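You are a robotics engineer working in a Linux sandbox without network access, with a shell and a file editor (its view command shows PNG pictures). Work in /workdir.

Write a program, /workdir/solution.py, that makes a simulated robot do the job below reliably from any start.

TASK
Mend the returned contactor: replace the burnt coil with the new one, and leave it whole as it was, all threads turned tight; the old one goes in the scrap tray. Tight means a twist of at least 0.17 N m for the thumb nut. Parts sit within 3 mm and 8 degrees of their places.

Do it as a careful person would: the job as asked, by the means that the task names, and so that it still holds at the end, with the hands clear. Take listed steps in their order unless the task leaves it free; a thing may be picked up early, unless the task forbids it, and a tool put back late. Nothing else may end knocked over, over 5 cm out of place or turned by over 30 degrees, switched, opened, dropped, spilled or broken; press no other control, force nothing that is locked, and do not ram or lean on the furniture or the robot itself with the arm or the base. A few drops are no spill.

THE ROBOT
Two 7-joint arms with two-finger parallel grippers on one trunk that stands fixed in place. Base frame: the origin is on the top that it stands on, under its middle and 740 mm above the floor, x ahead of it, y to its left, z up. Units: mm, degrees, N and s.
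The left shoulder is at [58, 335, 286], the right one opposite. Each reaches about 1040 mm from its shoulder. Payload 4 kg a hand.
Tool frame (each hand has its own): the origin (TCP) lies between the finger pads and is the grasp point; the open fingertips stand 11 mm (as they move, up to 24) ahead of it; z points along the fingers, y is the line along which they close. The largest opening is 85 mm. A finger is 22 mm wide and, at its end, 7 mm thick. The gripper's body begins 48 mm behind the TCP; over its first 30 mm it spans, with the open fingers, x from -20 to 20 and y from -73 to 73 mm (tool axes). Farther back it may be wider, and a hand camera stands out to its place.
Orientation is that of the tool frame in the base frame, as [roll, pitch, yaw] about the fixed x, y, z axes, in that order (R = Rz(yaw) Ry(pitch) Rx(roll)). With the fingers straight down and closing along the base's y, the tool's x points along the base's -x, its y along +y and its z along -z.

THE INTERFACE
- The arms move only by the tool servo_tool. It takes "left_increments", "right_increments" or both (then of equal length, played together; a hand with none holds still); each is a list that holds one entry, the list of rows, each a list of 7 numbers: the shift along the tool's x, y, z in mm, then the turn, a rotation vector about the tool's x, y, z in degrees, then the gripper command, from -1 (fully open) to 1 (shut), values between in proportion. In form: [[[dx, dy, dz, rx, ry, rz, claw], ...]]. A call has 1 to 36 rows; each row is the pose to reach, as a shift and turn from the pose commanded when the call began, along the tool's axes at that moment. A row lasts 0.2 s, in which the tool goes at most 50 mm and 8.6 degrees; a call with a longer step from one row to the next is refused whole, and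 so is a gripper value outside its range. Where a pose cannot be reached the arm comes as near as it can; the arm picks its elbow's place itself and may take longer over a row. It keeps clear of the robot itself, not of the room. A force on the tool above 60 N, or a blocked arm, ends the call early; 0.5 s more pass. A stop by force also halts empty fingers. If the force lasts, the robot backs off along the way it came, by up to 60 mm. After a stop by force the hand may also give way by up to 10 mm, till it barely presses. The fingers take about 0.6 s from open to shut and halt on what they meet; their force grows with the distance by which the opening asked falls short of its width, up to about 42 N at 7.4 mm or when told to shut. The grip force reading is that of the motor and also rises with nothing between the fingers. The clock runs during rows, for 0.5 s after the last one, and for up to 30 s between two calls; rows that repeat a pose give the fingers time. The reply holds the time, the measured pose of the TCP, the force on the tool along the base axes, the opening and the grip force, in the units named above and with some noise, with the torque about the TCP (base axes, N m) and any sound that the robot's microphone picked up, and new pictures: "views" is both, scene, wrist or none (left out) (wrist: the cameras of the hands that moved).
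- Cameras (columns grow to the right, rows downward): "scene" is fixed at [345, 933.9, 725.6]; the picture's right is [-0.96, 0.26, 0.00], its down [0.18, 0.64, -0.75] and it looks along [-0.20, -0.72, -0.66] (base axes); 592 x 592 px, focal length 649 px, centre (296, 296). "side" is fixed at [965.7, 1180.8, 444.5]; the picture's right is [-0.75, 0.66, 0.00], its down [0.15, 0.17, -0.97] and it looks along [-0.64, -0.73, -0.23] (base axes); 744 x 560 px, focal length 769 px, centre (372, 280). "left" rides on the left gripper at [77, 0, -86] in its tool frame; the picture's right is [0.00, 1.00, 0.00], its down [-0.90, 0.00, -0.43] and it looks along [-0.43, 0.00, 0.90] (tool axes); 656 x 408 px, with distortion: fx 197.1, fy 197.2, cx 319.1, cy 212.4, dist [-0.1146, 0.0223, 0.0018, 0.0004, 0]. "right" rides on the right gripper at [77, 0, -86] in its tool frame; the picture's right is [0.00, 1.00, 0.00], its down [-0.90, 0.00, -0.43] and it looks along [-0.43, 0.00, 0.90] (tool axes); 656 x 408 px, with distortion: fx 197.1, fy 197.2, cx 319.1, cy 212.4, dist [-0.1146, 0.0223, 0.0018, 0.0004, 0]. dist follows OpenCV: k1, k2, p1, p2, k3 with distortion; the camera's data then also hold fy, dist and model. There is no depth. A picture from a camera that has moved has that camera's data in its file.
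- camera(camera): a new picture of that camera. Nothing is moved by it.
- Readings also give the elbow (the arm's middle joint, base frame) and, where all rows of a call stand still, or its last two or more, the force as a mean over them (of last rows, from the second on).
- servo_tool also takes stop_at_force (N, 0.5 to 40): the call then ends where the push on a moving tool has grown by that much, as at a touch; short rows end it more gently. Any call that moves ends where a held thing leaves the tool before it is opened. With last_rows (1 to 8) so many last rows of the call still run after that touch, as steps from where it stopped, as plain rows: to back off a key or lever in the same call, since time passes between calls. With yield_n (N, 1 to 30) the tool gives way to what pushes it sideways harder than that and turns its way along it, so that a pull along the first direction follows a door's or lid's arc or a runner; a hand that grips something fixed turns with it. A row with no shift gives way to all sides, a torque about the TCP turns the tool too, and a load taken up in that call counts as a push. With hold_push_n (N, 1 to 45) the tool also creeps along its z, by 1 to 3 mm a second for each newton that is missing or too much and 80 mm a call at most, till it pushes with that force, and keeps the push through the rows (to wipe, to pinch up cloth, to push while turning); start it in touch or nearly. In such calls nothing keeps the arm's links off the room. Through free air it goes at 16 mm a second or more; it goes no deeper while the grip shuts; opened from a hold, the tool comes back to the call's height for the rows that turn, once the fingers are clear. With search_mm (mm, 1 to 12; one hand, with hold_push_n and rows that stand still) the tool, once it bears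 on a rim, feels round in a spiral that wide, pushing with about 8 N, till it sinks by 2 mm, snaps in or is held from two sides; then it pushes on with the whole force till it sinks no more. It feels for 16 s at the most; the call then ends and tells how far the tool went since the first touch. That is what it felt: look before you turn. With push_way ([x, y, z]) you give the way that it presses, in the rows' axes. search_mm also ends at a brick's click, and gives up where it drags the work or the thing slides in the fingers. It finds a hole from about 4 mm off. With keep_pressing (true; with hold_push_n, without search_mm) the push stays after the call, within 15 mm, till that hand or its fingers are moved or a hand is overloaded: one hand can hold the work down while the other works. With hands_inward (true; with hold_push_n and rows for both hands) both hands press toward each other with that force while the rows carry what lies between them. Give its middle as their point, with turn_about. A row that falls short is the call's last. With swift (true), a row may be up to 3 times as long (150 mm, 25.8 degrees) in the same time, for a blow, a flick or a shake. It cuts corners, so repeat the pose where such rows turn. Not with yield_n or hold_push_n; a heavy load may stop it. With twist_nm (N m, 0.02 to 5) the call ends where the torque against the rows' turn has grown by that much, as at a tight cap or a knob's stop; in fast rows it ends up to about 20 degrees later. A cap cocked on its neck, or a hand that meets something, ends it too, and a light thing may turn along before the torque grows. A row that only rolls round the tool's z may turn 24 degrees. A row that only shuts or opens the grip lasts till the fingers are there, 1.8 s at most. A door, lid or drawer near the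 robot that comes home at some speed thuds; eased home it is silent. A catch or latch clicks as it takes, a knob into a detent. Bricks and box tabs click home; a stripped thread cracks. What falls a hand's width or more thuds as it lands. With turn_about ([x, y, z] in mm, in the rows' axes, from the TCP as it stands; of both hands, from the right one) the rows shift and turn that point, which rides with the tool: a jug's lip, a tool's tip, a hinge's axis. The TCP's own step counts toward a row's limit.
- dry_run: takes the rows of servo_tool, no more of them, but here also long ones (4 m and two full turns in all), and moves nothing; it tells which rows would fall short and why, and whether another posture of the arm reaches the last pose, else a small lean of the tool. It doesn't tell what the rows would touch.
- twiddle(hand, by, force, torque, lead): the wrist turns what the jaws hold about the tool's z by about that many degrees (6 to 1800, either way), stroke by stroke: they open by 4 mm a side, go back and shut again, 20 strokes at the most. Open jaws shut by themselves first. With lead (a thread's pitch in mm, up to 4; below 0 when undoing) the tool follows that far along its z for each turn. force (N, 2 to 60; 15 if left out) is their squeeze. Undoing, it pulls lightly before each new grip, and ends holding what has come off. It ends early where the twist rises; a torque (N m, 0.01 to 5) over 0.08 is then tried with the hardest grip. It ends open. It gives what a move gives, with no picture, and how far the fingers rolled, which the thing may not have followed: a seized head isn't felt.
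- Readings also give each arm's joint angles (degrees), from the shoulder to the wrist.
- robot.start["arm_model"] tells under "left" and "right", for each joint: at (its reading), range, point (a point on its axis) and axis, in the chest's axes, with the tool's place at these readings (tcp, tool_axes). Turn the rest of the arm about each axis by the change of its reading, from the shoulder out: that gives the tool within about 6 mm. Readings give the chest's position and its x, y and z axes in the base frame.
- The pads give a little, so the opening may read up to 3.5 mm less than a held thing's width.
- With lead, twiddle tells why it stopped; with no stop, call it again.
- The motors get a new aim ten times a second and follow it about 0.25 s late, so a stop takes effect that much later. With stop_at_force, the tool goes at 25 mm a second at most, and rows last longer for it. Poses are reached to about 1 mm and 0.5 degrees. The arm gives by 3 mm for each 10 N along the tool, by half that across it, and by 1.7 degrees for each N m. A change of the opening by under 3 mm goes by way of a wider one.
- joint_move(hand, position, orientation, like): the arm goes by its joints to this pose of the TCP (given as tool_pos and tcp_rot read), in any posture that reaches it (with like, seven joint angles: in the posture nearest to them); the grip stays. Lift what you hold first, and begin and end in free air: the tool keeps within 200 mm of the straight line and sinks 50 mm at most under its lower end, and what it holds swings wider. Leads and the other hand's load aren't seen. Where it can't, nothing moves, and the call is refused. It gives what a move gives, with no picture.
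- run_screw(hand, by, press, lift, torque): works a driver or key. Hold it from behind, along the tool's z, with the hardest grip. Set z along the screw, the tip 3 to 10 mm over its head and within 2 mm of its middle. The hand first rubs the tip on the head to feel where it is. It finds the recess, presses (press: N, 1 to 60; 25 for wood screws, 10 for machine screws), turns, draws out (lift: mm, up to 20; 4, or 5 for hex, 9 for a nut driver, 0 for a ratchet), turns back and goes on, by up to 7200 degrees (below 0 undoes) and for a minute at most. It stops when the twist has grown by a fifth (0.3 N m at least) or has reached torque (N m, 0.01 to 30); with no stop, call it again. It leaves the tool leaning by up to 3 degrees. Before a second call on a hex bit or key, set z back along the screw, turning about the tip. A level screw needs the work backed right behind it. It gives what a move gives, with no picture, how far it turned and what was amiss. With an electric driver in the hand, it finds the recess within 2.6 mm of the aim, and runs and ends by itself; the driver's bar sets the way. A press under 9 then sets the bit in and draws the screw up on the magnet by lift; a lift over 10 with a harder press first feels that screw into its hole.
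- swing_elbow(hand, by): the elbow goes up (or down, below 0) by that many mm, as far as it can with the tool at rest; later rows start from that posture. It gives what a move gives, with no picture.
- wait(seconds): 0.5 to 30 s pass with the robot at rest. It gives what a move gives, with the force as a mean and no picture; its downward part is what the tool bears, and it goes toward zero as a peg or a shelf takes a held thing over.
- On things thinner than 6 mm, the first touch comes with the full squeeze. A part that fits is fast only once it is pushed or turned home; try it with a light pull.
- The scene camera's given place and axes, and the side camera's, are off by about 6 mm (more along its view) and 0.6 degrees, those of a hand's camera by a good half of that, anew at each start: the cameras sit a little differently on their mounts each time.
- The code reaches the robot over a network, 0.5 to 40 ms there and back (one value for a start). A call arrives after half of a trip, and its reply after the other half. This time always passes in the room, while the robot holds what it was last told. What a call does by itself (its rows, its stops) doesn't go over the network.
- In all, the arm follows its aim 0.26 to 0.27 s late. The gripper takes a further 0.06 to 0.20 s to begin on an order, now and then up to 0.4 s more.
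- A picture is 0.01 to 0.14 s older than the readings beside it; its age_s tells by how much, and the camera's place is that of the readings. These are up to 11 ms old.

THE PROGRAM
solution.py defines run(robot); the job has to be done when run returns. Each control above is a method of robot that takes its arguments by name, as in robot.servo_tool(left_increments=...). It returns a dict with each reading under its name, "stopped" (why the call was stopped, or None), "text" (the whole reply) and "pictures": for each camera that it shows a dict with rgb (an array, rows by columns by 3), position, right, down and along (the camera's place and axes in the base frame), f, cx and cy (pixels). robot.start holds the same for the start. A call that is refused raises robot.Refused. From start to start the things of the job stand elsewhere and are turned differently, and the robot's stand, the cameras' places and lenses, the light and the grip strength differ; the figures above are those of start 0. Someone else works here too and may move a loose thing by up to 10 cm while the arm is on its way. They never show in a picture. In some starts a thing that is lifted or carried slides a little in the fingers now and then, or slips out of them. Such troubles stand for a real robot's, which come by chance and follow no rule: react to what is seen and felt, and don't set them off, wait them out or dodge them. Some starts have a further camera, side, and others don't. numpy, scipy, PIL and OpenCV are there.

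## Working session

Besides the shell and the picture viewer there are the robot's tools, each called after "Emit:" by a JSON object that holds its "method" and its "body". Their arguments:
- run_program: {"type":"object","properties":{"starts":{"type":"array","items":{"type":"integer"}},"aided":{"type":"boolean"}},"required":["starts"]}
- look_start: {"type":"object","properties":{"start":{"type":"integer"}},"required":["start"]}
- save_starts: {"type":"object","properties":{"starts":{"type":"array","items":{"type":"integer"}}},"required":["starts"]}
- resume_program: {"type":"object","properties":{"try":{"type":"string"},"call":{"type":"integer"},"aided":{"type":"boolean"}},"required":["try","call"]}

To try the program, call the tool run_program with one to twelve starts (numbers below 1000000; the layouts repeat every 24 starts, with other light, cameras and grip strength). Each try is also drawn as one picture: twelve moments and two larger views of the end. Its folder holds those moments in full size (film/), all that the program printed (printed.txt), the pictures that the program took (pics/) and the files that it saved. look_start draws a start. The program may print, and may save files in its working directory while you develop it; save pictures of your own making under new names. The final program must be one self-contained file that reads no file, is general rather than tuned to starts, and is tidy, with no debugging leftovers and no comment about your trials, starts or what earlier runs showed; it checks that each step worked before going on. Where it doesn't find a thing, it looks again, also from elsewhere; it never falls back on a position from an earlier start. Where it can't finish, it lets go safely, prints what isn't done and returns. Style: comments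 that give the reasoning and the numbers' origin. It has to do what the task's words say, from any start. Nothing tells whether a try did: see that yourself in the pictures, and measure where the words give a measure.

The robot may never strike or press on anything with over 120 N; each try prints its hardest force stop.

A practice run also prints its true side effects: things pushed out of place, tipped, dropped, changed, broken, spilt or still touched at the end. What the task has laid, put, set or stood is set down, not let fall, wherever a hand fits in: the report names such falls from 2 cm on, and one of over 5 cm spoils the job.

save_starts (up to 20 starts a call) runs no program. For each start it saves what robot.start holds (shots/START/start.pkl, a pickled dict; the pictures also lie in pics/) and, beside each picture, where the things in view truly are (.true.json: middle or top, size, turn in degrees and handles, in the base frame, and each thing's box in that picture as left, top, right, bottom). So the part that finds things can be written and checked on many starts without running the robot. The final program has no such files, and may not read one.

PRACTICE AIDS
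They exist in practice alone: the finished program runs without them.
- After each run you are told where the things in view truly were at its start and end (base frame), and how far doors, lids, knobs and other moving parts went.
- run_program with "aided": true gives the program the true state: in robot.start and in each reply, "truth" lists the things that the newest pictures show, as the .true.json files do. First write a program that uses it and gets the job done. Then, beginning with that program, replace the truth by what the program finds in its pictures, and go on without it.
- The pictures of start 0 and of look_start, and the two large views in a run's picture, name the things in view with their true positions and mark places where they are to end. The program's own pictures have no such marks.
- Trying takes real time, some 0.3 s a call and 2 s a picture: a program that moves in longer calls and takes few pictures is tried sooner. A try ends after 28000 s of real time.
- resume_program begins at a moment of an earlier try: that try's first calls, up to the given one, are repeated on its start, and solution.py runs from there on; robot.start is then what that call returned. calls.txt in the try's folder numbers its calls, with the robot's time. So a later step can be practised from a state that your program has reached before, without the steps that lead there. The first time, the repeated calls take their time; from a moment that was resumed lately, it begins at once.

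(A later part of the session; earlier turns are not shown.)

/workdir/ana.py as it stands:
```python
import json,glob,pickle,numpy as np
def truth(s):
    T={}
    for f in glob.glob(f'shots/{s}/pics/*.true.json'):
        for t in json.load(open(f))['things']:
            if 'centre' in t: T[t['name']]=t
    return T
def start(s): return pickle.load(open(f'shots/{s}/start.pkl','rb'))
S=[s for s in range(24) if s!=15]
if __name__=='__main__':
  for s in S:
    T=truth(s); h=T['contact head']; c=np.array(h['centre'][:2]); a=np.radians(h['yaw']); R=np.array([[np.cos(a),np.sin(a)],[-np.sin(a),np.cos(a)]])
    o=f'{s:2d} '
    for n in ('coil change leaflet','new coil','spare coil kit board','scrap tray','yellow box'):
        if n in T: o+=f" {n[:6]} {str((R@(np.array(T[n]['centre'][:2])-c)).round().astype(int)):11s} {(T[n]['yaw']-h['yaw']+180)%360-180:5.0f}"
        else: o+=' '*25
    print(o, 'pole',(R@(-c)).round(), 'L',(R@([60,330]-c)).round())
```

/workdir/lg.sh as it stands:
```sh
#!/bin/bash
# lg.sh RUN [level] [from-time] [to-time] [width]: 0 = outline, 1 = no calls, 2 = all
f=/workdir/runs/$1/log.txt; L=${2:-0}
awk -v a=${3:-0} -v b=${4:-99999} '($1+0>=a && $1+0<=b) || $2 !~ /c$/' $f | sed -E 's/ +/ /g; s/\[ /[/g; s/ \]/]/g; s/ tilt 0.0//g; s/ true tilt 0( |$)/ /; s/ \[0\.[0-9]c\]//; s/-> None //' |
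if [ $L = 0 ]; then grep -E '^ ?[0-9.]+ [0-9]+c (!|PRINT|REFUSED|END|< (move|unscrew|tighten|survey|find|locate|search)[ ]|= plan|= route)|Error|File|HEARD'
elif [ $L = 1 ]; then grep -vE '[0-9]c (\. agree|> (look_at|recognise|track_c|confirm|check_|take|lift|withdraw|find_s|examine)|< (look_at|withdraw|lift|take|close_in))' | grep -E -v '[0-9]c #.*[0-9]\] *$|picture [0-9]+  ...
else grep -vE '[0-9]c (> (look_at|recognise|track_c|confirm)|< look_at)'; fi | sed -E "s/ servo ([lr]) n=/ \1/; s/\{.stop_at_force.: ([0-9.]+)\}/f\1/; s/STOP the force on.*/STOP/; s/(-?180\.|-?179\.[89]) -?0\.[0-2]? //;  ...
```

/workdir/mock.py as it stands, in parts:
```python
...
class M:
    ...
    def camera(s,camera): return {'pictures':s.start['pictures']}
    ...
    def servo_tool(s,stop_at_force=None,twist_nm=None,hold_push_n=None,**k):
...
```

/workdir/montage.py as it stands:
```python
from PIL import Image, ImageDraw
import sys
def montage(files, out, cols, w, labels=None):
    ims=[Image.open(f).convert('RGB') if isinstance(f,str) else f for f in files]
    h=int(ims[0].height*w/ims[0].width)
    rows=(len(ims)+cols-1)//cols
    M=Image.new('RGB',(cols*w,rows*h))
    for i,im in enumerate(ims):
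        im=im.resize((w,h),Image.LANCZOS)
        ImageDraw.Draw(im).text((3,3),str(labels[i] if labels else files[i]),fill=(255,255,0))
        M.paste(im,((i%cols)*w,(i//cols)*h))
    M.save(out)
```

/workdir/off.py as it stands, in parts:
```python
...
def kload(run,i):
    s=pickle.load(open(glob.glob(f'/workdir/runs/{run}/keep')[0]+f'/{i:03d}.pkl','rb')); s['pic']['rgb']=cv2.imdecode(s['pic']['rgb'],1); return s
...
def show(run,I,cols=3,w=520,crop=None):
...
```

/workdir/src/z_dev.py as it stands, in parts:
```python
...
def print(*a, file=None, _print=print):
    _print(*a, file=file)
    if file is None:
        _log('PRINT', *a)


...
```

```bash
cd /workdir; ./lg.sh 025_start2 2 384 416 220 | grep -v '\. agree'; ./lg.sh 025_start2 2 214 228 220 | grep -v '\. agree'
```

```text
 384.6 21c #130 l5 [0. 0. -60.] -> [-41. -235. 86.4] [6.3] F [-0.3 -0.1 -0.9] T 0.01 w 38.4 0.1 q [-3 76 57 -108] el15 
 384.6 21c #131 picture 27 left
 384.6 21c < confirm -> 1.60 thumb nut: c=[-42. -234.8 8.6] yaw 120.3 | err [-0. 0.2 -0.4] dyaw 105.3
 384.6 21c < set_down thumb nut: c=[-42. -234.8 8.6] yaw 120.3 | err [-0. 0.2 -0.4] dyaw 105.3
 384.6 21c < move thumb nut: c=[-42. -234.8 8.6] yaw 120.3 | err [-0. 0.2 -0.4] dyaw 105.3
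 384.6 21c > move(head, aside)
 384.6 21c = plan(head, aside, None) -> Step(Grasp(left at [0. 0. 36.] y=[0. 1. 0.] z=[-0.1 0. -1.] w=56.2 o=78) -> [179.4 -54.5 0.] yaw 60.2 last=True) head: c=[60.4 -174.3 79.1] yaw 90.0 | err [0.4 -0.3 0.1] dyaw -0.0
 384.6 21c > close_in(head, Grasp(left at [0. 0. 36.] y=[0. 1. 0.] z=[-0.1 0. -1.] w=56.2 o=78))
 386.1 21c #132 l2 [0. 0. 0.] -> [-41.1 -235.2 86.4] [6.3] F [0. 0.2 -0.5] T -0.03 w 78.6 0.1 q [-3 76 57 -108] el15 
 388.2 22c #133 r7 [-110.3 0.2 0.7 0.3 -0.2 0.2] -> [157.3 -697.6 380.2] [179.7 -0.2 -74.9] F [-0.6 0.2 0.4] T 0.0 w 85.3 0.0 q [147 84 88 -2] el21 
 389.0 22c #134 swing r n=0 {'by': 300} -> [157.3 -697.8 380.1] [179.7 -0.1 -74.8] F [0.4 0.1 -0.2] T -0.05 w 85.3 0.1 q [147 84 88 -2] el21 SHORT 
 394.3 22c #135 l23 [108.6 -56.3 -64.8 -6. 5.2 96.2] -> [60.9 -167.5 150.6] [179.8 -6.9 -89.9] F [-0.4 0.4 0.] T -0.02 w 78.6 0.2 q [-28 97 48 -18] el80 
 394.3 22c #136 picture 28 left
 394.3 22c < track_contactor housing: c=[59.5 -173.8 62.] yaw 90.0 | err [0.5 0.2 0.] dyaw -0.0
 394.3 22c < confirm -> 0.19 head: c=[59.5 -173.7 79.1] yaw 89.9 | err [-0.5 0.3 0.1] dyaw -0.1
 395.4 22c #137 l1 [-0.7 1. -0.1] -> [60.1 -166.3 150.7] [179.9 -6.9 -89.8] F [-0.1 0.1 -0.5] T -0.04 w 78.6 0.1 q [-28 97 48 -18] el84 
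 398.3 22c #138 l12 [0.1 0.2 59.7 0. 0. 0.1] f5 -> [58.6 -173.7 92.] [179.9 -6.9 -89.9] F [-0.4 -0.1 0.5] T 0.04 w 78.6 0.0 q [-25 99 40 -21] el79 
 398.3 22c #139 picture 29 left
 398.3 22c < track_contactor housing: c=[59.3 -174. 62.] yaw 90.0 | err [0.3 -0. 0.] dyaw 0.0
 398.3 22c < confirm -> 0.14 head: c=[59.4 -174. 79.1] yaw 90.2 | err [-0.6 0. 0.1] dyaw 0.2
 398.3 22c < close_in head: c=[59.4 -174. 79.1] yaw 90.2 | err [-0.6 0. 0.1] dyaw 0.2
 398.3 22c > take(head, Grasp(left at [0. 0. 36.] y=[0. 1. 0.] z=[-0.1 0. -1.] w=56.2 o=78))
 400.4 22c #140 l2 [0. 0. 0.] -> [59. -173.9 92.1] [179.9 -6.9 -89.9] F [1.1 -0.4 -0.3] T 0.01 w 55.9 33.9 q [-25 99 40 -21] el79 
 400.4 22c < take head: c=[59.4 -174. 79.1] yaw 90.2 | err [0.4 0. 0.1] dyaw 0.2
 400.4 22c > lift(left)
 402.7 22c #141 l8 [2.8 0. -22.8] -> [59.4 -174.9 116.4] [179.8 -7. -89.9] F [1.1 1.5 3.2] T -0.03 w 55.9 33.3 q [-26 98 43 -20] el80 
 404.4 22c #142 l6 [5.8 0.1 -50.3] -> [59.9 -173.6 166.3] [179.8 -6.9 -89.8] F [0.6 -0.3 -2.] T 0.0 w 55.9 33.7 q [-28 94 51 -17] el80 
 404.4 22c < lift -> None
 404.4 22c > set_down(head, Step(Grasp(left at [0. 0. 36.] y=[0. 1. 0.] z=[-0.1 0. -1.] w=56.2 o=78) -> [179.4 -54.5 0.] yaw 60.2 last=True), False)
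 406.7 22c #143 r8 [-119.8 68.3 0.2 0.3 -0.1 15.2] -> [61.4 -599.2 379.4] [-179.6 0.4 -90.3] F [-0.2 -0.2 -0.2] T 0.04 w 85.3 0.0 q [153 100 88 11] el51 
 407.6 22c #144 swing r n=0 {'by': 300} -> [61.4 -599.3 379.3] [-179.6 0.4 -90.3] F [0.4 -0.3 -0.1] T 0.01 w 85.3 0.0 q [153 100 88 10] el55 SHORT 
 410.9 22c #145 l14 [-127.5 -120.3 59.9 -3.5 0. 29.6] -> [181.6 -54.8 92.5] [-179.8 -7.1 -119.6] F [1.5 1.4 2.4] T 0.07 w 55.9 33.6 q [-36 116 33 26] el106 
 410.9 22c #146 picture 30 left
 410.9 22c > check_hold(left, view30)
 410.9 23c < check_hold head: c=[181.5 -55.1 79.6] yaw 60.4 tilt 0.2 | err [6.5 8.9 23.6] dyaw 0.4 true tilt 32 hold [-4.1 0. 35.8] [0. 0. 0.]
 411.9 23c #147 l1 [-0. -0. 0.] -> [181.5 -54.7 92.4] [-179.9 -7.2 -119.6] F [2.1 0.8 3.2] T 0.05 w 55.9 33.5 q [-36 116 33 26] el107 
 413.2 23c #148 l11 [-6. 0.6 50.1 -0. -0.1 0.1] f4 -> [180.1 -54.5 82.4] [180. -7.1 -119.6] F [0.6 0.4 1.8] T 0.05 w 55.9 34.1 q [-34 117 32 25] el109 STOP stopped in row 4 (left hand): the force on the too 
 414.6 23c #149 l4 [4.3 0. -34.7] -> [179.3 -54.8 117.6] [-179.9 -7.1 -119.7] F [-1. 0.1 -1.1] T 0.02 w 55.9 34.1 q [-39 115 37 28] el106 
 414.6 23c ! set_down Mishap the place for the head is not clear
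 414.6 23c ! move Mishap the place for the head is not clear
 414.6 23c PRINT Trying again: the place for the head is not clear.
 414.6 23c > withdraw()
 214.8 20c #70 l5 [0. 0. -60.] -> [-38.6 -174.4 88.6] [179.9 0.3 162.5] F [-0.2 0.2 0.] T 0.02 w 38.7 0.1 q [-18 89 51 84] el60 
 214.8 20c #71 picture 23 left
 214.8 20c < confirm -> 0.21 thumb nut: c=[-40.2 -175.2 8.5] yaw 90.5 | err [-0.2 -0.2 -0.5] dyaw 110.5
 214.8 20c < set_down thumb nut: c=[-40.2 -175.2 8.5] yaw 90.5 | err [-0.2 -0.2 -0.5] dyaw 110.5
 214.8 20c < move thumb nut: c=[-40.2 -175.2 8.5] yaw 90.5 | err [-0.2 -0.2 -0.5] dyaw 110.5
 214.8 20c > unscrew(thumb nut)
 214.8 20c > close_in(thumb nut, Grasp(left at [0. 0. 27.5] y=[1. -0.2 0.] z=[0. 0. -1.] w=24.7 o=39))
 220.9 20c #72 r27 [14.1 -337. -244.4 -0. -0. -105.] -> [189.8 -802.4 377.9] [-74.7] F [-0.5 0.4 0.9] T 0.0 w 85.3 0.0 q [95 63 106 -31] el186 
 223.3 20c #73 swing r n=0 {'by': 300} -> [190. -802.1 378.2] [-74.7] F [-0.3 0.2 -0.3] T 0.0 w 85.3 0.0 q [142 63 95 -10] el59 SHORT 
 226.3 20c #74 l13 [-106. -2.4 -100.4 0.1 0.3 -5.5] -> [56.7 -208.4 188.5] [167.6] F [0.6 -0.5 -1.7] T 0.0 w 38.7 0.0 q [-19 77 67 93] el56 SHORT 
 227.6 20c #75 swing l n=0 {'by': 300} -> [56.1 -208.3 188.6] [167.6] F [0. 0. 0.] T 0.0 w 38.7 0.0 q [-3 77 66 101] el16 SHORT 
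 227.6 20c ! close_in NoWay the left arm fell short of a pose
 227.6 20c ! unscrew NoWay the left arm fell short of a pose
 227.6 20c PRINT Trying again: the left arm fell short of a pose.
 227.6 20c > withdraw()
```

```bash
cd /workdir; python3 - <<'E'
from off import *
show('025_start2',[28,29,30,31],cols=2,w=600)
for i in (29,30,31):
    print(i,[(t['name'][:8],t['centre'],t['yaw'],t['tilt']) for t in kload('025_start2',i)['truth'] if 'centre' in t and t['name'] in('contact head','magnet housing','sprung armature','burnt coil')])
E
for r in 025_start5 025_start0 025_start8 025_start14 025_start13 023_start3 023_start11; do echo $r; grep -A2 -m3 '> lift' runs/$r/log.txt | tail -2 | sed -E 's/ +/ /g' | cut -c1-170; done
```

```text
29 [('contact ', [60.0, -174.0, 79.0], 90.0, 0), ('burnt co', [61.0, -174.0, 42.0], 90.0, 0), ('magnet h', [59.0, -174.0, 62.0], 90.0, 0)]
30 [('sprung a', [279.0, -60.0, 19.0], 17.0, 144), ('contact ', [175.0, -64.0, 56.0], 60.0, 32), ('burnt co', [176.0, -141.0, 22.0], 91.0, 81), ('magnet h', [170.0, -144.0, 25.0], 101.0, 107)]
31 [('sprung a', [279.0, -60.0, 19.0], 17.0, 144), ('contact ', [126.0, 34.0, 54.0], -31.0, 43), ('burnt co', [176.0, -141.0, 22.0], 91.0, 81), ('magnet h', [168.0, -148.0, 25.0], 99.0, 107)]
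025_start5
 385.0 24c #137 servo l n=8 [ 2.8 0. -22.8 0. 0. 0. ] -> [ 59.6 -175.9 115.7] [-180. -7.4 -90.5] F [-0.1 -0.4 -2.8] T 0.01 w 55.9 38.7 q [-23 98 42 -17] el71 
 386.7 24c #138 servo l n=6 [ 6.2 0.2 -50.4 -0. -0.1 -0. ] -> [ 58.9 -175.4 165.6] [-180. -6.9 -91. ] F [-0.1 0.6 -1.4] T 0.0 w 55.9 38.7 q [-25 94 50 -14] el70 
025_start0
 361.1 23c #125 servo r n=8 [ 0. 0. -23. 0. 0. 0.] -> [109. 175.5 115.6] [-180. -0.3 90.1] F [ 0.6 -0.5 -1.5] T 0.0 w 55.9 42.1 q [-14 90 52 -3] el43 
 362.8 23c #126 servo r n=6 [ -0. 0.1 -50.8 -0. -0.1 -0. ] -> [109.5 174.6 165.8] [-179.9 0.1 90. ] F [-0.6 0.6 -2.2] T -0.02 w 55.9 42.0 q [-15 86 60 -2] el45 
025_start8
 353.5 24c #129 servo r n=8 [ 0. 0. -23. 0. 0. 0.] -> [141.7 175.5 115.2] [179.9 -0.1 89.2] F [ 0.2 0. -1.1] T -0.01 w 56.0 42.2 q [-23 88 54 -7] el74 
 355.3 24c #130 servo r n=6 [ 0. -0.1 -50.9 0. -0. -0.1] -> [139.9 174.8 166.6] [179.9 -0.1 89.2] F [-0.7 0.7 -1.7] T 0.0 w 56.0 41.6 q [-25 85 62 -5] el70 
025_start14
 359.2 22c #125 servo r n=8 [ -0. 0. -23. 0. 0. 0.] -> [108.6 175.6 114.6] [-179.9 0.1 90.2] F [ 1.1 0. -1.8] T 0.01 w 56.0 41.6 q [-10 89 53 0] el36 
 360.9 22c #126 servo r n=6 [ -0.1 0.1 -51.1 -0. 0. 0.1] -> [108.8 174.9 166. ] [-179.9 0.1 90.2] F [ 0.2 0.3 -1.2] T -0.02 w 56.0 41.6 q [-11 86 60 0] el34 
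025_start13
 366.0 22c #129 servo r n=8 [ -0. 0. -23. 0. 0. 0.] -> [139.4 173.2 114.6] [179.9 0.1 90.8] F [-0.1 0.7 -2.1] T -0.04 w 56.2 35.9 q [-18 89 54 -2] el59 
 367.8 22c #130 servo r n=6 [ 0.3 0.3 -51.2 0. 0. 0.1] -> [139.3 173.5 165.4] [179.9 0.1 90.8] F [-0.2 -0.2 -1.5] T -0.03 w 56.2 35.1 q [-20 85 61 -1] el55 
023_start3
 318.0 20c #113 servo l n=8 [ 0. -0. -23. 0. 0. 0.] -> [364.2 377.1 115.1] [-179.9 -0.1 -134.8] F [ 0.7 -0.8 -1.1] T 0.0 w 55.8 33.3 q [-29 127 36 125] el66 
 319.7 20c #114 servo l n=6 [ 0. -0.1 -51. -0. -0. 0. ] -> [365.1 377.1 166.1] [-179.9 -0.2 -134.8] F [ 0.2 0.5 -2.4] T 0.0 w 55.8 33.3 q [-33 122 46 132] el53 
023_start11
 331.8 20c #116 servo l n=8 [ -0.1 0. -23. 0. 0. 0. ] -> [293.4 377.6 115.5] [ 179.8 0.4 -134.7] F [ 0.3 0.8 -1.8] T -0.02 w 56.0 41.8 q [-24 139 30 133] el35 
 333.5 20c #117 servo l n=6 [ -0.2 0.2 -50.9 0. 0.1 -0. ] -> [293.5 377.9 166.9] [ 179.8 -0.1 -134.7] F [ 0.4 -0.2 -1.9] T -0.02 w 56.0 41.9 q [-26 133 43 143] el19 
```

View /workdir/pics/m.png

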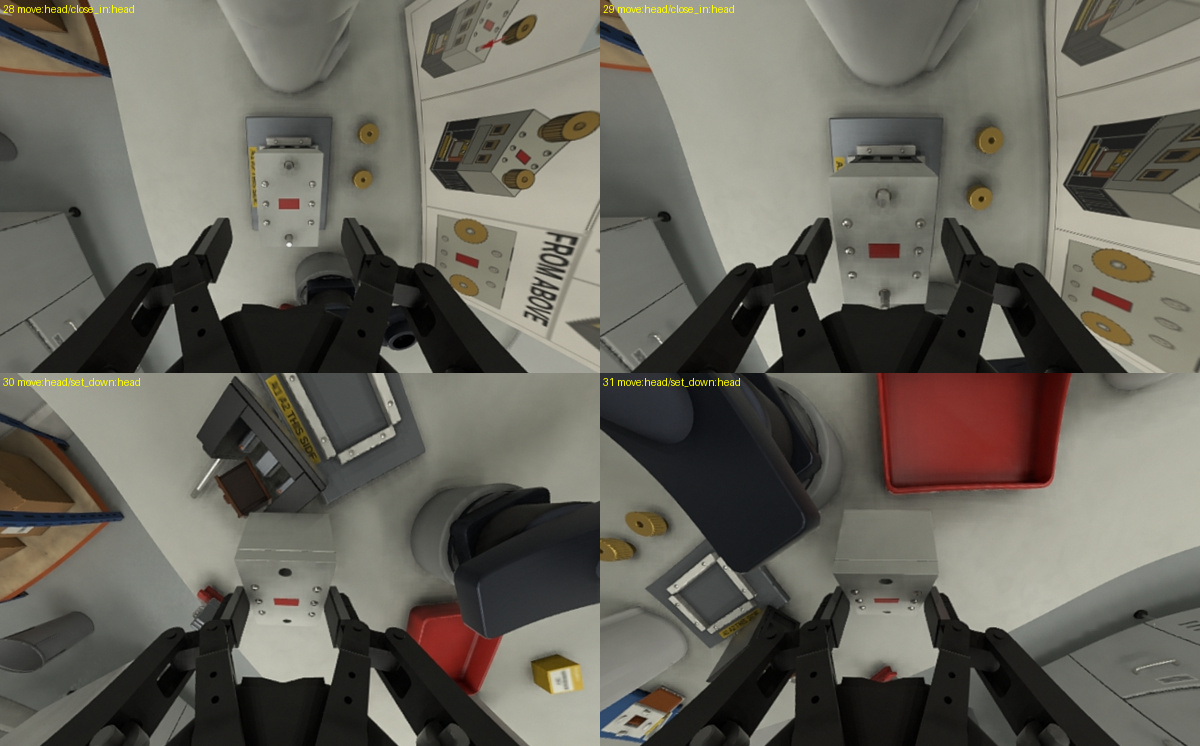

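```bash
cd /workdir; sed -n '139,146p' runs/025_start2/calls.txt | cut -c1-200; cat > solution.py <<'E'
import numpy as np, cv2
def run(robot):
    def look(tag):
        r=robot.camera(camera='left'); s=robot.camera(camera='scene')
        cv2.imwrite(f'{tag}.png',r['pictures']['left']['rgb'][...,::-1])
        print(tag,[(t['name'][:8],t['centre'],t['tilt']) for t in r['truth'] if 'centre' in t and t['name'] in('contact head','magnet housing')])
    look('a')
    rows=[[2.8*k/8,0,-22.8*k/8,0,0,0,1-2*44.2/85] for k in range(1,9)]
    r=robot.servo_tool(left_increments=[rows]); print(r['left_ft_force'],r['left_ft_torque'],r['left_grip_width']); look('b')
    for j in range(3):
        rows=[[1.9*k/2,0,-16.8*k/2,0,0,0,1-2*44.2/85] for k in range(1,3)]
        r=robot.servo_tool(left_increments=[rows]); print(r['left_ft_force'],r['left_ft_torque'],r['left_grip_width']); look('cde'[j])
E
```

```text
139 398.4 s camera
140 400.4 s servo_tool
141 402.7 s servo_tool
142 404.4 s servo_tool
143 406.7 s servo_tool
144 407.6 s swing_elbow
145 410.9 s servo_tool
146 411.0 s camera
```

Emit:
{"method": "resume_program", "body": {"try": "025_start2", "call": 140, "aided": true}}

```text
start 2: the program ran to its end; ended at 406 s after 14 calls; force stops 0; side effects: rw head is still touched; picture: runs/026_start2/film.png
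truly, at the start (base frame, mm): new coil middle [153.0, -420.0, 21.0], turned 103.0 degrees; contact head middle [60.0, -175.0, 79.0], turned 90.0 degrees; thumb nut middle [60.0, -209.0, 110.0], turned 90.0 degrees; thumb nut middle [60.0, -141.0, 110.0], turned 90.0 degrees; burnt coil middle [62.0, -175.0, 42.0], turned 90.0 degrees; scrap tray top [51.0, 156.0, 4.0], turned 65.0 degrees; spare coil kit board middle [137.0, -503.0, 4.0], turned 108.0 degrees
truly, at the end (base frame, mm): new coil middle [153.0, -420.0, 21.0], turned 103.0 degrees; sprung armature middle [60.0, -174.0, 70.0], turned 90.0 degrees; contact head middle [58.0, -174.0, 129.0], turned 90.0 degrees; thumb nut middle [-42.0, -235.0, 9.0], turned 15.0 degrees; thumb nut middle [-40.0, -175.0, 9.0], turned -20.0 degrees; burnt coil middle [61.0, -174.0, 42.0], turned 90.0 degrees; scrap tray top [51.0, 156.0, 4.0], turned 65.0 degrees; magnet housing middle [59.0, -174.0, 62.0], turned 90.0 degrees; repair jig middle [60.0, -175.0, 9.0], turned 90.0 degrees; coil change leaflet middle [-225.0, -208.0, 133.0], turned 105.0 degrees; scrap tray middle [51.0, 156.0, 15.0], turned 65.0 degrees; spare coil kit board middle [137.0, -503.0, 4.0], turned 108.0 degrees
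a [('contact ', [59.0, -174.0, 79.0], 0), ('magnet h', [59.0, -174.0, 62.0], 0)]
[-0.5, 0.6, 1.1] [-0.02, 0.01, -0.01] 55.8
b [('contact ', [60.0, -174.0, 79.0], 0), ('magnet h', [59.0, -174.0, 62.0], 0)]
[0.1, -1.0, -1.5] [-0.02, 0.04, 0.0] 55.8
c [('contact ', [59.0, -173.0, 94.0], 0), ('magnet h', [59.0, -174.0, 62.0], 0)]
[-1.1, 0.4, -2.6] [0.02, 0.0, -0.01] 55.8
d [('contact ', [60.0, -173.0, 111.0], 0), ('magnet h', [59.0, -174.0, 62.0], 0)]
[0.4, 0.3, -1.5] [0.02, -0.02, 0.0] 55.8
e [('contact ', [58.0, -174.0, 129.0], 0), ('magnet h', [59.0, -174.0, 62.0], 0)]
```

```bash
cd /workdir; for r in runs/02[135]_*; do echo $r; awk '/> check_hold/{f=1;s=""} f&&/agree/{match($0,/q=[-0-9.]+/); s=s" "substr($0,RSTART+2,RLENGTH-2)} /< check_hold/{f=0; n=$5; match($0,/err \[[^]]*\]/); e=substr($0,RSTART+4,RLENGTH-4); gsub(/ +/," ",e); printf "%s%s %s; ", substr(n,1,4),s,e}' $r/log.txt; echo; done | cut -c1-900
```

```text
runs/021_start3
-> 1.10 1.10 [-0.4 0.5 0.1]; -> 0.88 0.89 [-0.8 -0.6 0.3]; -> 0.56 0.56 [-0.5 -0.2 0.2]; -> 0.84 0.83 [-0.4 0.1 -0.2]; -> 0.97 0.97 [ 0.2 -0. -3.5]; -> 0.75 0.75 [ 0.1 0.3 -0.1]; -> 0.74 0.74 [-0.5 0.3 -0.7]; -> 0.86 0.86 [ 0.3 0.1 -1. ]; -> 0.89 0.89 [ 0.5 0.5 -1.2]; -> 0.65 0.65 [-0.4 -0.4 0.7]; -> 0.56 0.56 [0.2 0.1 0.3]; -> 0.59 0.59 [-0.2 0.3 0.4]; -> 0.58 0.58 [-0.4 0.2 0.5]; -> 0.53 0.54 [ 0. -0.1 0.2]; -> 0.57 0.57 [ 0.1 -0.4 0.2]; -> 0.58 0.58 [-0.2 -0. 0.3]; -> 0.59 0.59 [-0.2 -0.5 -0. ]; -> 0.59 0.59 [-0.2 -0.4 0.7]; -> 0.58 0.58 [-0.4 0.6 -0.5]; -> 0.55 0.56 [-0.5 -0.5 0. ]; -> 0.56 0.57 [-0.3 0.1 0.3]; -> 0.58 0.58 [-0.1 -0.1 -0.3]; -> 0.65 0.28 [ 0. -0.3 -0.2]; -> 0.58 0.58 [-0.4 -0.3 0.8]; -> 0.56 0.56 [ 0.4 -0.2 0.2]; -> 0.57 0.57 [0. 0.5 0.1]; -> 0.58 0.59 [-0.6 0.1 0.3]; -> 0.58 0.58 [0.1 0.4 0.7]; -> 0.57 0.57 [ 0.2 0.5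 -0.3]; -> 0.59 0.59 [0.1 0.3 0. ]; -> 0.57 0.57 [
runs/023_start0

runs/023_start11
-> 1.10 1.10 [ 0.3 0.6 -0.4]; -> 1.14 1.14 [ 0.1 -0.8 0.6]; -> 0.53 0.53 [-0.5 -0.5 0.4]; -> 0.80 0.80 [-0.5 -0.3 -0.2]; -> 0.88 0.88 [ 0.1 0.1 -1.8]; -> 0.85 0.85 [ 0.1 -0.5 -0.6]; -> 0.85 0.85 [ 0.2 0.3 -0.5]; -> 0.88 0.88 [-0.1 -0.3 -0.2]; -> 0.90 0.91 [ 0.5 -0.4 -0.4]; -> 0.74 0.74 [0.3 0.3 0. ]; -> 0.90 0.90 [ 0.3 -0.5 -0.4]; -> 1.15 1.15 [-0. -0. -0.3]; -> 1.08 1.08 [-0.2 0.5 0.3]; -> 1.12 1.12 [-0.6 0.2 0.6]; -> 1.09 1.09 [-0. 0.3 0.2]; 
runs/023_start18
-> 1.13 1.13 [-0.4 -0.1 0.7]; -> 1.10 1.12 [-0.4 -0.2 0.5]; -> 0.58 0.58 [0.6 1. 0.3]; -> 0.93 0.93 [-0.4 0.8 -0.6]; -> 0.98 0.61 [-0.2 0.7 0.5]; -> 0.86 0.86 [ 0.3 0.3 -0.2]; -> 0.80 0.80 [-0.5 0.4 -0.8]; 
runs/023_start3
-> 1.12 1.12 [ 0.7 0.9 -0.7]; -> 0.98 0.98 [-0.3 -0.7 0.4]; -> 0.55 0.55 [-0.1 -0.5 0.4]; -> 0.78 0.35 [ 0. -1.5 -0.6]; -> 0.89 0.90 [-0.8 -0.3 -0.7]; -> 0.79 0.79 [-0.2 -0.8 -1. ]; -> 0.80 0.80 [-0.5 -0.9 -0.8]; -> 0.77 0.66 [-0.3 -0.2 1.2]; -> 1.10 1.10 [ 0.1 -0.2 1.1]; -> 0.90 0.90 [-0.1 0.2 -1.1]; -> 0.91 0.92 [ 0.3 0.2 -1.7]; -> 0.71 0.72 [-0.9 -0.6 -0.6]; -> 0.92 0.92 [-0.2 -0.8 -0.6]; -> 1.13 1.13 [ 0. 0.1 -0. ]; -> 1.08 1.08 [-0.3 0.4 -0.7]; -> 1.13 1.13 [ 0.2 -0.6 0.2]; -> 1.09 1.09 [-0.2 -0.2 -0.1]; 
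runs/023_start5
-> 1.17 1.17 [ 0.9 -0.6 -1.3]; 
runs/023_start8
-> 1.13 1.13 [-0.7 -0.5 -0.6]; -> 1.12 1.12 [ 0.5 -0.5 0.7]; -> 0.71 0.29 [ 0.1 -0. 0.1]; -> 0.95 0.96 [ 0.5 -1. -0.9]; -> 0.87 0.87 [-0.2 0.8 -0.4]; 
runs/025_start0
-> 1.13 1.14 [-0.4 -0.2 0.3]; -> 1.11 1.10 [-0. -0.9 -1.2]; -> 0.58 0.58 [-0.7 -0.1 0.2]; -> 0.86 0.86 [0.1 0.3 0.3]; -> 1.06 1.06 [-0.2 -0.2 -0.3]; -> 1.01 1.02 [-0.2 0.7 0.7]; -> 0.80 0.80 [ 0.1 0.3 -0.6]; -> 0.82 0.82 [-0.5 -0.2 -0.5]; -> 0.74 0.78 [ 0.1 -0.1 -0.7]; -> 0.98 0.98 [-0.3 -0.2 -0.6]; -> 0.99 0.99 [-0.1 -0. -0.9]; -> 0.81 0.81 [-0.5 -0.3 -0.2]; -> 0.92 0.92 [-0.1 0.3 0.3]; -> 1.13 1.13 [ 0.8 -0. -0.6]; -> 1.08 1.08 [ 0.1 0.8 -0.5]; -> 1.15 1.15 [ 0.1 -0.3 0.2]; 
runs/025_start13
-> 1.14 1.14 [-0.7 0.3 -0.5]; -> 1.13 1.13 [ 0.3 -0.1 0.5]; -> 0.93 0.93 [-0.5 -0.2 -0.4]; -> 0.85 0.85 [ 0. -0.2 -1. ]; -> 0.61 0.61 [ 0.1 -0.2 -0.6]; -> 0.74 0.74 [ 0.4 0.6 -0. ]; -> 0.84 0.84 [0.3 0.4 0. ]; -> 0.92 0.92 [ 0.5 -0.9 -0.9]; -> 0.92 0.92 [-0.3 -1.7 -1. ]; -> 0.92 0.92 [-0. -0.3 0.2]; -> 1.02 1.02 [0.5 0.4 0.3]; -> 1.13 1.13 [-0.4 0.4 0.3]; -> 1.10 1.10 [-0.2 0.1 1.1]; -> 1.15 1.15 [0.5 0. 0.6]; -> 1.11 1.11 [-0.6 0. -0.2]; 
runs/025_start14
-> 1.18 1.18 [-0.5 -0.1 -0.4]; -> 1.15 1.15 [ 0.1 -0.2 0.2]; -> 0.66 0.66 [ 0. 0.1 -0.1]; -> 0.92 0.88 [-0.1 0.7 1.8]; -> 1.01 1.01 [-0.6 -0.3 -0. ]; -> 0.75 0.75 [ 0.6 0.7 -0.7]; -> 0.90 0.90 [-0.1 -0.1 -1. ]; -> 0.89 0.89 [ 0.4 -0.1 -1.6]; -> 0.95 0.95 [ 0.1 0.1 -1.3]; -> 1.06 1.06 [0.4 0.1 0.4]; -> 0.84 0.84 [ 0.1 0.9 -0.6]; -> 0.95 0.95 [0.1 0.1 0.3]; -> 1.14 1.14 [-0. -0.4 0.5]; -> 1.09 1.09 [-0.1 -0.2 0.2]; -> 1.14 1.14 [0. 0. 0.1]; -> 1.10 1.09 [-0.5 0.5 0.8]; 
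runs/025_start2
-> 1.11 1.11 [ 0.3 -0. -0.4]; -> 1.06 1.05 [1.9 0.1 2.1]; -> 0.13 0.16 [ 6.5 8.9 23.6]; -> 0.07 0.06 [12.9 -7.3 23.4]; -> 0.12 0.12 [-0.2 15.6 22.3]; -> 0.06 0.05 [17.2 -0.2 26.9]; 
runs/025_start5
-> 1.06 1.07 [-1.5 0.1 2.6]; -> 1.14 1.14 [ 0.4 -0.2 -0.5]; -> 0.64 0.64 [-0.7 0.3 -0.7]; -> 0.90 0.90 [ 0. 0.1 -0.9]; -> 0.71 0.71 [0.7 0.9 0.1]; -> 0.73 0.73 [-0.1 0.3 -2. ]; -> 0.86 0.86 [ 0. -1.4 0.7]; -> 0.75 0.75 [-0.2 -1.3 0.5]; -> 0.93 0.93 [-0.5 1.1 -1.3]; -> 0.95 0.95 [-1. 0.7 -0.9]; -> 0.80 0.34 [-0. -0.1 0.1]; -> 0.65 0.65 [ 0.2 0.4 -0.1]; -> 0.88 0.88 [-0.1 -0. -0.6]; -> 0.97 0.97 [-0.5 -0.1 -0.9]; -> 1.18 1.18 [-0.6 -0.3 0.4]; -> 1.16 1.16 [ 0.1 -0.4 0.5]; -> 1.17 1.17 [-0.4 0.8 0.8]; -> 1.16 1.16 [-0.9 0.3 0.2]; 
runs/025_start8
-> 1.13 1.13 [-0.5 0.3 -0.4]; -> 1.11 1.11 [ 0.5 -0.1 0.7]; -> 0.76 0.76 [-0.2 -0.1 0.5]; -> 1.01 1.01 [ 0.3 -0.3 0.1]; -> 0.88 0.88 [ 0.1 0.2 -0.8]; -> 0.88 0.54 [1.8 0.9 0.3]; -> 0.81 0.81 [-0.2 0.5 0.2]; -> 0.78 0.78 [-0.3 1. 0.2]; -> 0.94 0.94 [-0.4 -1.3 -1.5]; -> 0.95 0.96 [ 0.5 -1. -1. ]; -> 0.79 0.79 [ 0.6 -0.5 -0.5]; -> 0.93 0.93 [ 0.1 -0.1 -0.6]; -> 1.03 1.03 [-0.2 -0.2 -0.3]; -> 1.04 1.04 [ 0.4 0.3 -0.6]; -> 1.15 1.15 [ 0.1 -0.4 1. ]; -> 1.12 1.13 [-0. -0.4 0.5]; 
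```

```bash
cd /workdir; grep -B1 -E "! (lift|set_down|insert).*slipped" runs/0[12]*/log.txt | grep '#' | sed -E 's/ +/ /g; s/log.txt-//; s/runs.//' | cut -c1-150; ./lg.sh 025_start5 0 0 9999 150 | grep -v "cannot take" | tail -32
```

```text
019_start4/ 579.6 27c #279 servo r n=4 [ -0. -0. -35. 0. 0. 0.] -> [181.9 312.6 68.2] [-179.9 0.1 -59.7] F [ 0.5 -0.1 -0.7] T -0.06 w 33.3 0.2 q [ 28 
019_start4/ 968.8 38c #501 servo r n=4 [ 0. -0. -35. 0. 0. 0.] -> [239.2 236.4 63.2] [179.8 0. 0.5] F [0.6 0.1 0.6] T -0.01 w 13.2 0.1 q [ -2 71 57 -7
019_start4/1310.2 122c #715 servo r n=4 [ 0. 0. -35. 0. 0. 0.] -> [244.1 177.7 62.2] [-179.8 0.2 30.6] F [-0.1 -0.7 0.2] T -0.02 w 12.6 0.1 q [ 8 85 4
019_start4/2067.0 317c #1188 servo r n=4 [ 0. 0. -35. 0. 0. 0.] -> [244.6 176.9 62.2] [179.7 -0.1 30.3] F [ 0. -0.2 -0.6] T 0.04 w 12.4 0.1 q [ -1 85 
021_start3/ 192.5 21c #63 servo l n=10 [ 0.2 0.2 49.3 0. 0. 0.1] {'stop_at_force': 4} -> [437.1 307.9 40.5] [-179.5 0. -104.8] F [ 1.6 -0.5 6.2] T -0.
021_start3/ 443.5 32c #170 servo l n=9 [ 0.1 0.1 -81.9 -0. 0. -0. ] -> [362. 378. 139.3] [-179.9 0.1 -134.9] F [0.4 0.4 0.8] T -0.01 w 32.8 0.0 q [-12
021_start3/ 603.4 37c #258 servo l n=6 [ -0.1 0.1 -55. 0. 0. 0. ] -> [491. 476.7 90.4] [-179.9 -0.3 45.2] F [-0.5 -0.7 -0.2] T -0.01 w 43.9 0.0 q [ 48
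021_start3/ 992.9 73c #542 servo l n=6 [ -0.1 0. -55. 0. 0. 0. ] -> [493.4 477.9 104.3] [-179.7 -0.1 -134.4] F [-0.4 -0.1 0. ] T 0.01 w 34.1 0.1 q [-2
021_start3/1225.7 93c #711 servo l n=6 [ 0. 0. -55. 0. 0. 0.] -> [493.4 474.5 103.9] [ 180. -0.1 -135.3] F [-0.3 -0.6 -0.3] T 0.0 w 34.0 0.0 q [-24 10
023_start18/ 391.7 24c #138 servo r n=36 [-248.7 -122.5 75. -2. 1.1 -8.9] -> [ 71. -29.7 228. ] [-175. -1. 102.1] F [-0.5 -0.7 0.3] T 0.0 w 32.8 0.1 q
023_start3/ 345.7 21c #132 servo l n=7 [ -0.2 -0. -63.9 -0. -0. -0. ] -> [361.9 375. 159.1] [-179.9 -0.1 -134.8] F [-0.3 -0.6 0.2] T -0.04 w 33.9 0.2 
023_start3/ 516.1 31c #220 servo l n=6 [-27.5 -0. -47.6 0. 0. 0. ] -> [277.1 279.3 90.4] [-180. 30.1 15.5] F [ 0.1 -0.4 -0.6] T 0.01 w 34.1 0.1 q [ 22
025_start0/ 547.9 28c #235 servo r n=6 [ 6.7 0. -54.6 0. 0. 0. ] -> [229.7 173.9 95.9] [179.9 -7.1 90. ] F [ 0.1 0. -0.3] T 0.02 w 33.2 0.2 q [21 94 4
025_start0/ 869.0 37c #404 servo r n=6 [ 0. 0.1 -55. 0. 0. 0. ] -> [ 9.2 134.5 83.5] [179.7 0. -29.6] F [0.5 0.8 0. ] T -0.02 w 12.3 0.5 q [ 20 100 45
025_start13/ 370.6 22c #131 servo r n=14 [-159.8 35.2 74.8 0.1 0. 1.3] -> [176.4 14.7 135.3] [-179.7 0. 89.4] F [ 1.8 -1. -1.2] T 0.03 w 44.5 0.2 q [-
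025_start14/ 476.4 26c #193 servo r n=6 [ -0.4 -15.2 -52.8 0. 0. 0. ] -> [ 48.4 -120. 94.1] [-163.9 0.3 -103.7] F [ 0.2 -0.3 0.1] T -0.02 w 33.1 0.0 q
 489.3 27c = plan(new coil, seat, None) -> Step(Grasp(left at [5.6 -1.5 30.7] y=[0. 1. 0.] z=[-0.5 0. -0.9] w=45.0 o=67) -> [179. -93.5 0.1] yaw 30.0 
 518.2 27c = plan(new coil, seat, None) -> Step(Grasp(left at [0. -1.5 33.] y=[0. 1. 0.] z=[-0.1 0. -1.] w=45.0 o=67) -> [59. -175.2 25.] yaw 90.0 las
 552.5 28c < move new coil: c=[60.4 -173.9 40.5] yaw 89.7 | err [-0.6 0.1 -0.5] dyaw -0.3 [1.9c]
 552.5 28c = plan(armature, seat, None) -> Step(Grasp(left at [0. 0. 40.] y=[0. 1. 0.] z=[-0.1 0. -1.] w=45.6 o=68) -> [58.9 -173.9 49.] yaw 89.7 last
 580.8 30c < move armature: c=[59. -175.1 70.1] yaw 90.2 | err [-0. -0.1 0.1] dyaw -0.8 [1.3c]
 580.8 30c = plan(head, seat, None) -> Step(Grasp(left at [0. 0. 36.] y=[0. 1. 0.] z=[-0.1 0. -1.] w=56.2 o=78) -> [59. -175.1 56.] yaw 90.2 last=True
 597.8 30c ! close_in NoWay the left arm fell short of a pose
 597.8 30c ! move NoWay the left arm fell short of a pose
 597.8 30c PRINT Trying again: the left arm fell short of a pose.
 605.0 30c = plan(head, seat, None) -> Step(Grasp(right at [16. 0. 39.] y=[-0. -1. -0.] z=[-0.7 0. -0.7] w=56.2 o=78) -> [180. -294.2 0.] yaw -29.7 la
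 653.5 31c = plan(head, seat, None) -> Step(Grasp(left at [0. 0. 36.] y=[0. 1. 0.] z=[-0.1 0. -1.] w=56.2 o=78) -> [59. -175.1 56.] yaw 90.2 last=True
 681.7 31c ! lift NoWay the left arm fell short of a pose
 681.7 31c ! move NoWay the left arm fell short of a pose
 681.7 31c PRINT Trying again: the left arm fell short of a pose.
 683.8 31c = plan(head, aside, Grasp(left at [-0.8 0. 35.8] y=[0. 1. 0.] z=[-0.1 0. -1.] w=56.2 o=78)) -> Step(Grasp(left at [-0.8 0. 35.8] y=[0. 1. 0
 687.2 32c ! set_down NoWay the left arm fell short of a pose
 687.2 32c ! move NoWay the left arm fell short of a pose
 687.2 32c PRINT Trying again: the left arm fell short of a pose.
 689.2 32c = plan(head, aside, Grasp(left at [-0.8 0. 35.8] y=[0. 1. 0.] z=[-0.1 0. -1.] w=56.2 o=78)) -> Step(Grasp(left at [-0.8 0. 35.8] y=[0. 1. 0
 708.1 32c = plan(head, seat, None) -> Step(Grasp(left at [0. 0. 36.] y=[0. 1. 0.] z=[-0.1 0. -1.] w=56.2 o=78) -> [59. -175.1 56.] yaw 90.2 last=True
 741.4 34c < move head: c=[58.9 -174.7 79.1] yaw 90.4 | err [-0.1 0.3 0.1] dyaw -0.6 [2.4c]
 741.4 34c = plan(thumb nut, seat, None) -> Step(Grasp(left at [0. 0. 27.5] y=[1. -0. 0.] z=[0. 0. -1.] w=24.7 o=47) -> [58.6 -140.7 102.] yaw 90.4 la
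 769.5 35c < move thumb nut: c=[58.8 -140.5 116.7] yaw 90.4 | err [-0.2 0.5 0.7] dyaw 49.4 [1.5c]
 869.6 36c < tighten thumb nut: c=[59.5 -140.5 110.5] yaw 89.7 | err [-0.5 0.5 0.5] dyaw 78.7 [2.2c]
 869.6 36c = plan(thumb nut, seat, None) -> Step(Grasp(left at [0. 0. 27.5] y=[0.9 -0.5 0.] z=[0. 0. -1.] w=24.7 o=47) -> [59.2 -208.5 102.] yaw 119.7
 909.4 38c < move thumb nut: c=[58.7 -208.6 116.7] yaw 119.3 | err [-0.3 0.4 0.7] dyaw 74.3 [2.2c]
1053.5 39c ! check_seat Mishap the thumb nut does not sit right
1053.5 39c ! tighten Mishap the thumb nut does not sit right
1053.5 39c PRINT Trying again: the thumb nut does not sit right.
1101.0 46c < search thumb nut: c=[79.4 -175. 45.] yaw -102.9 tilt 101.8 | err [19.4 -34. -65.] dyaw -113.9 [6.5c]
1101.0 46c < locate thumb nut: c=[79.4 -175. 45.] yaw -102.9 tilt 101.8 | err [19.4 -34. -65.] dyaw -113.9 [6.5c]
1128.5 50c END
```

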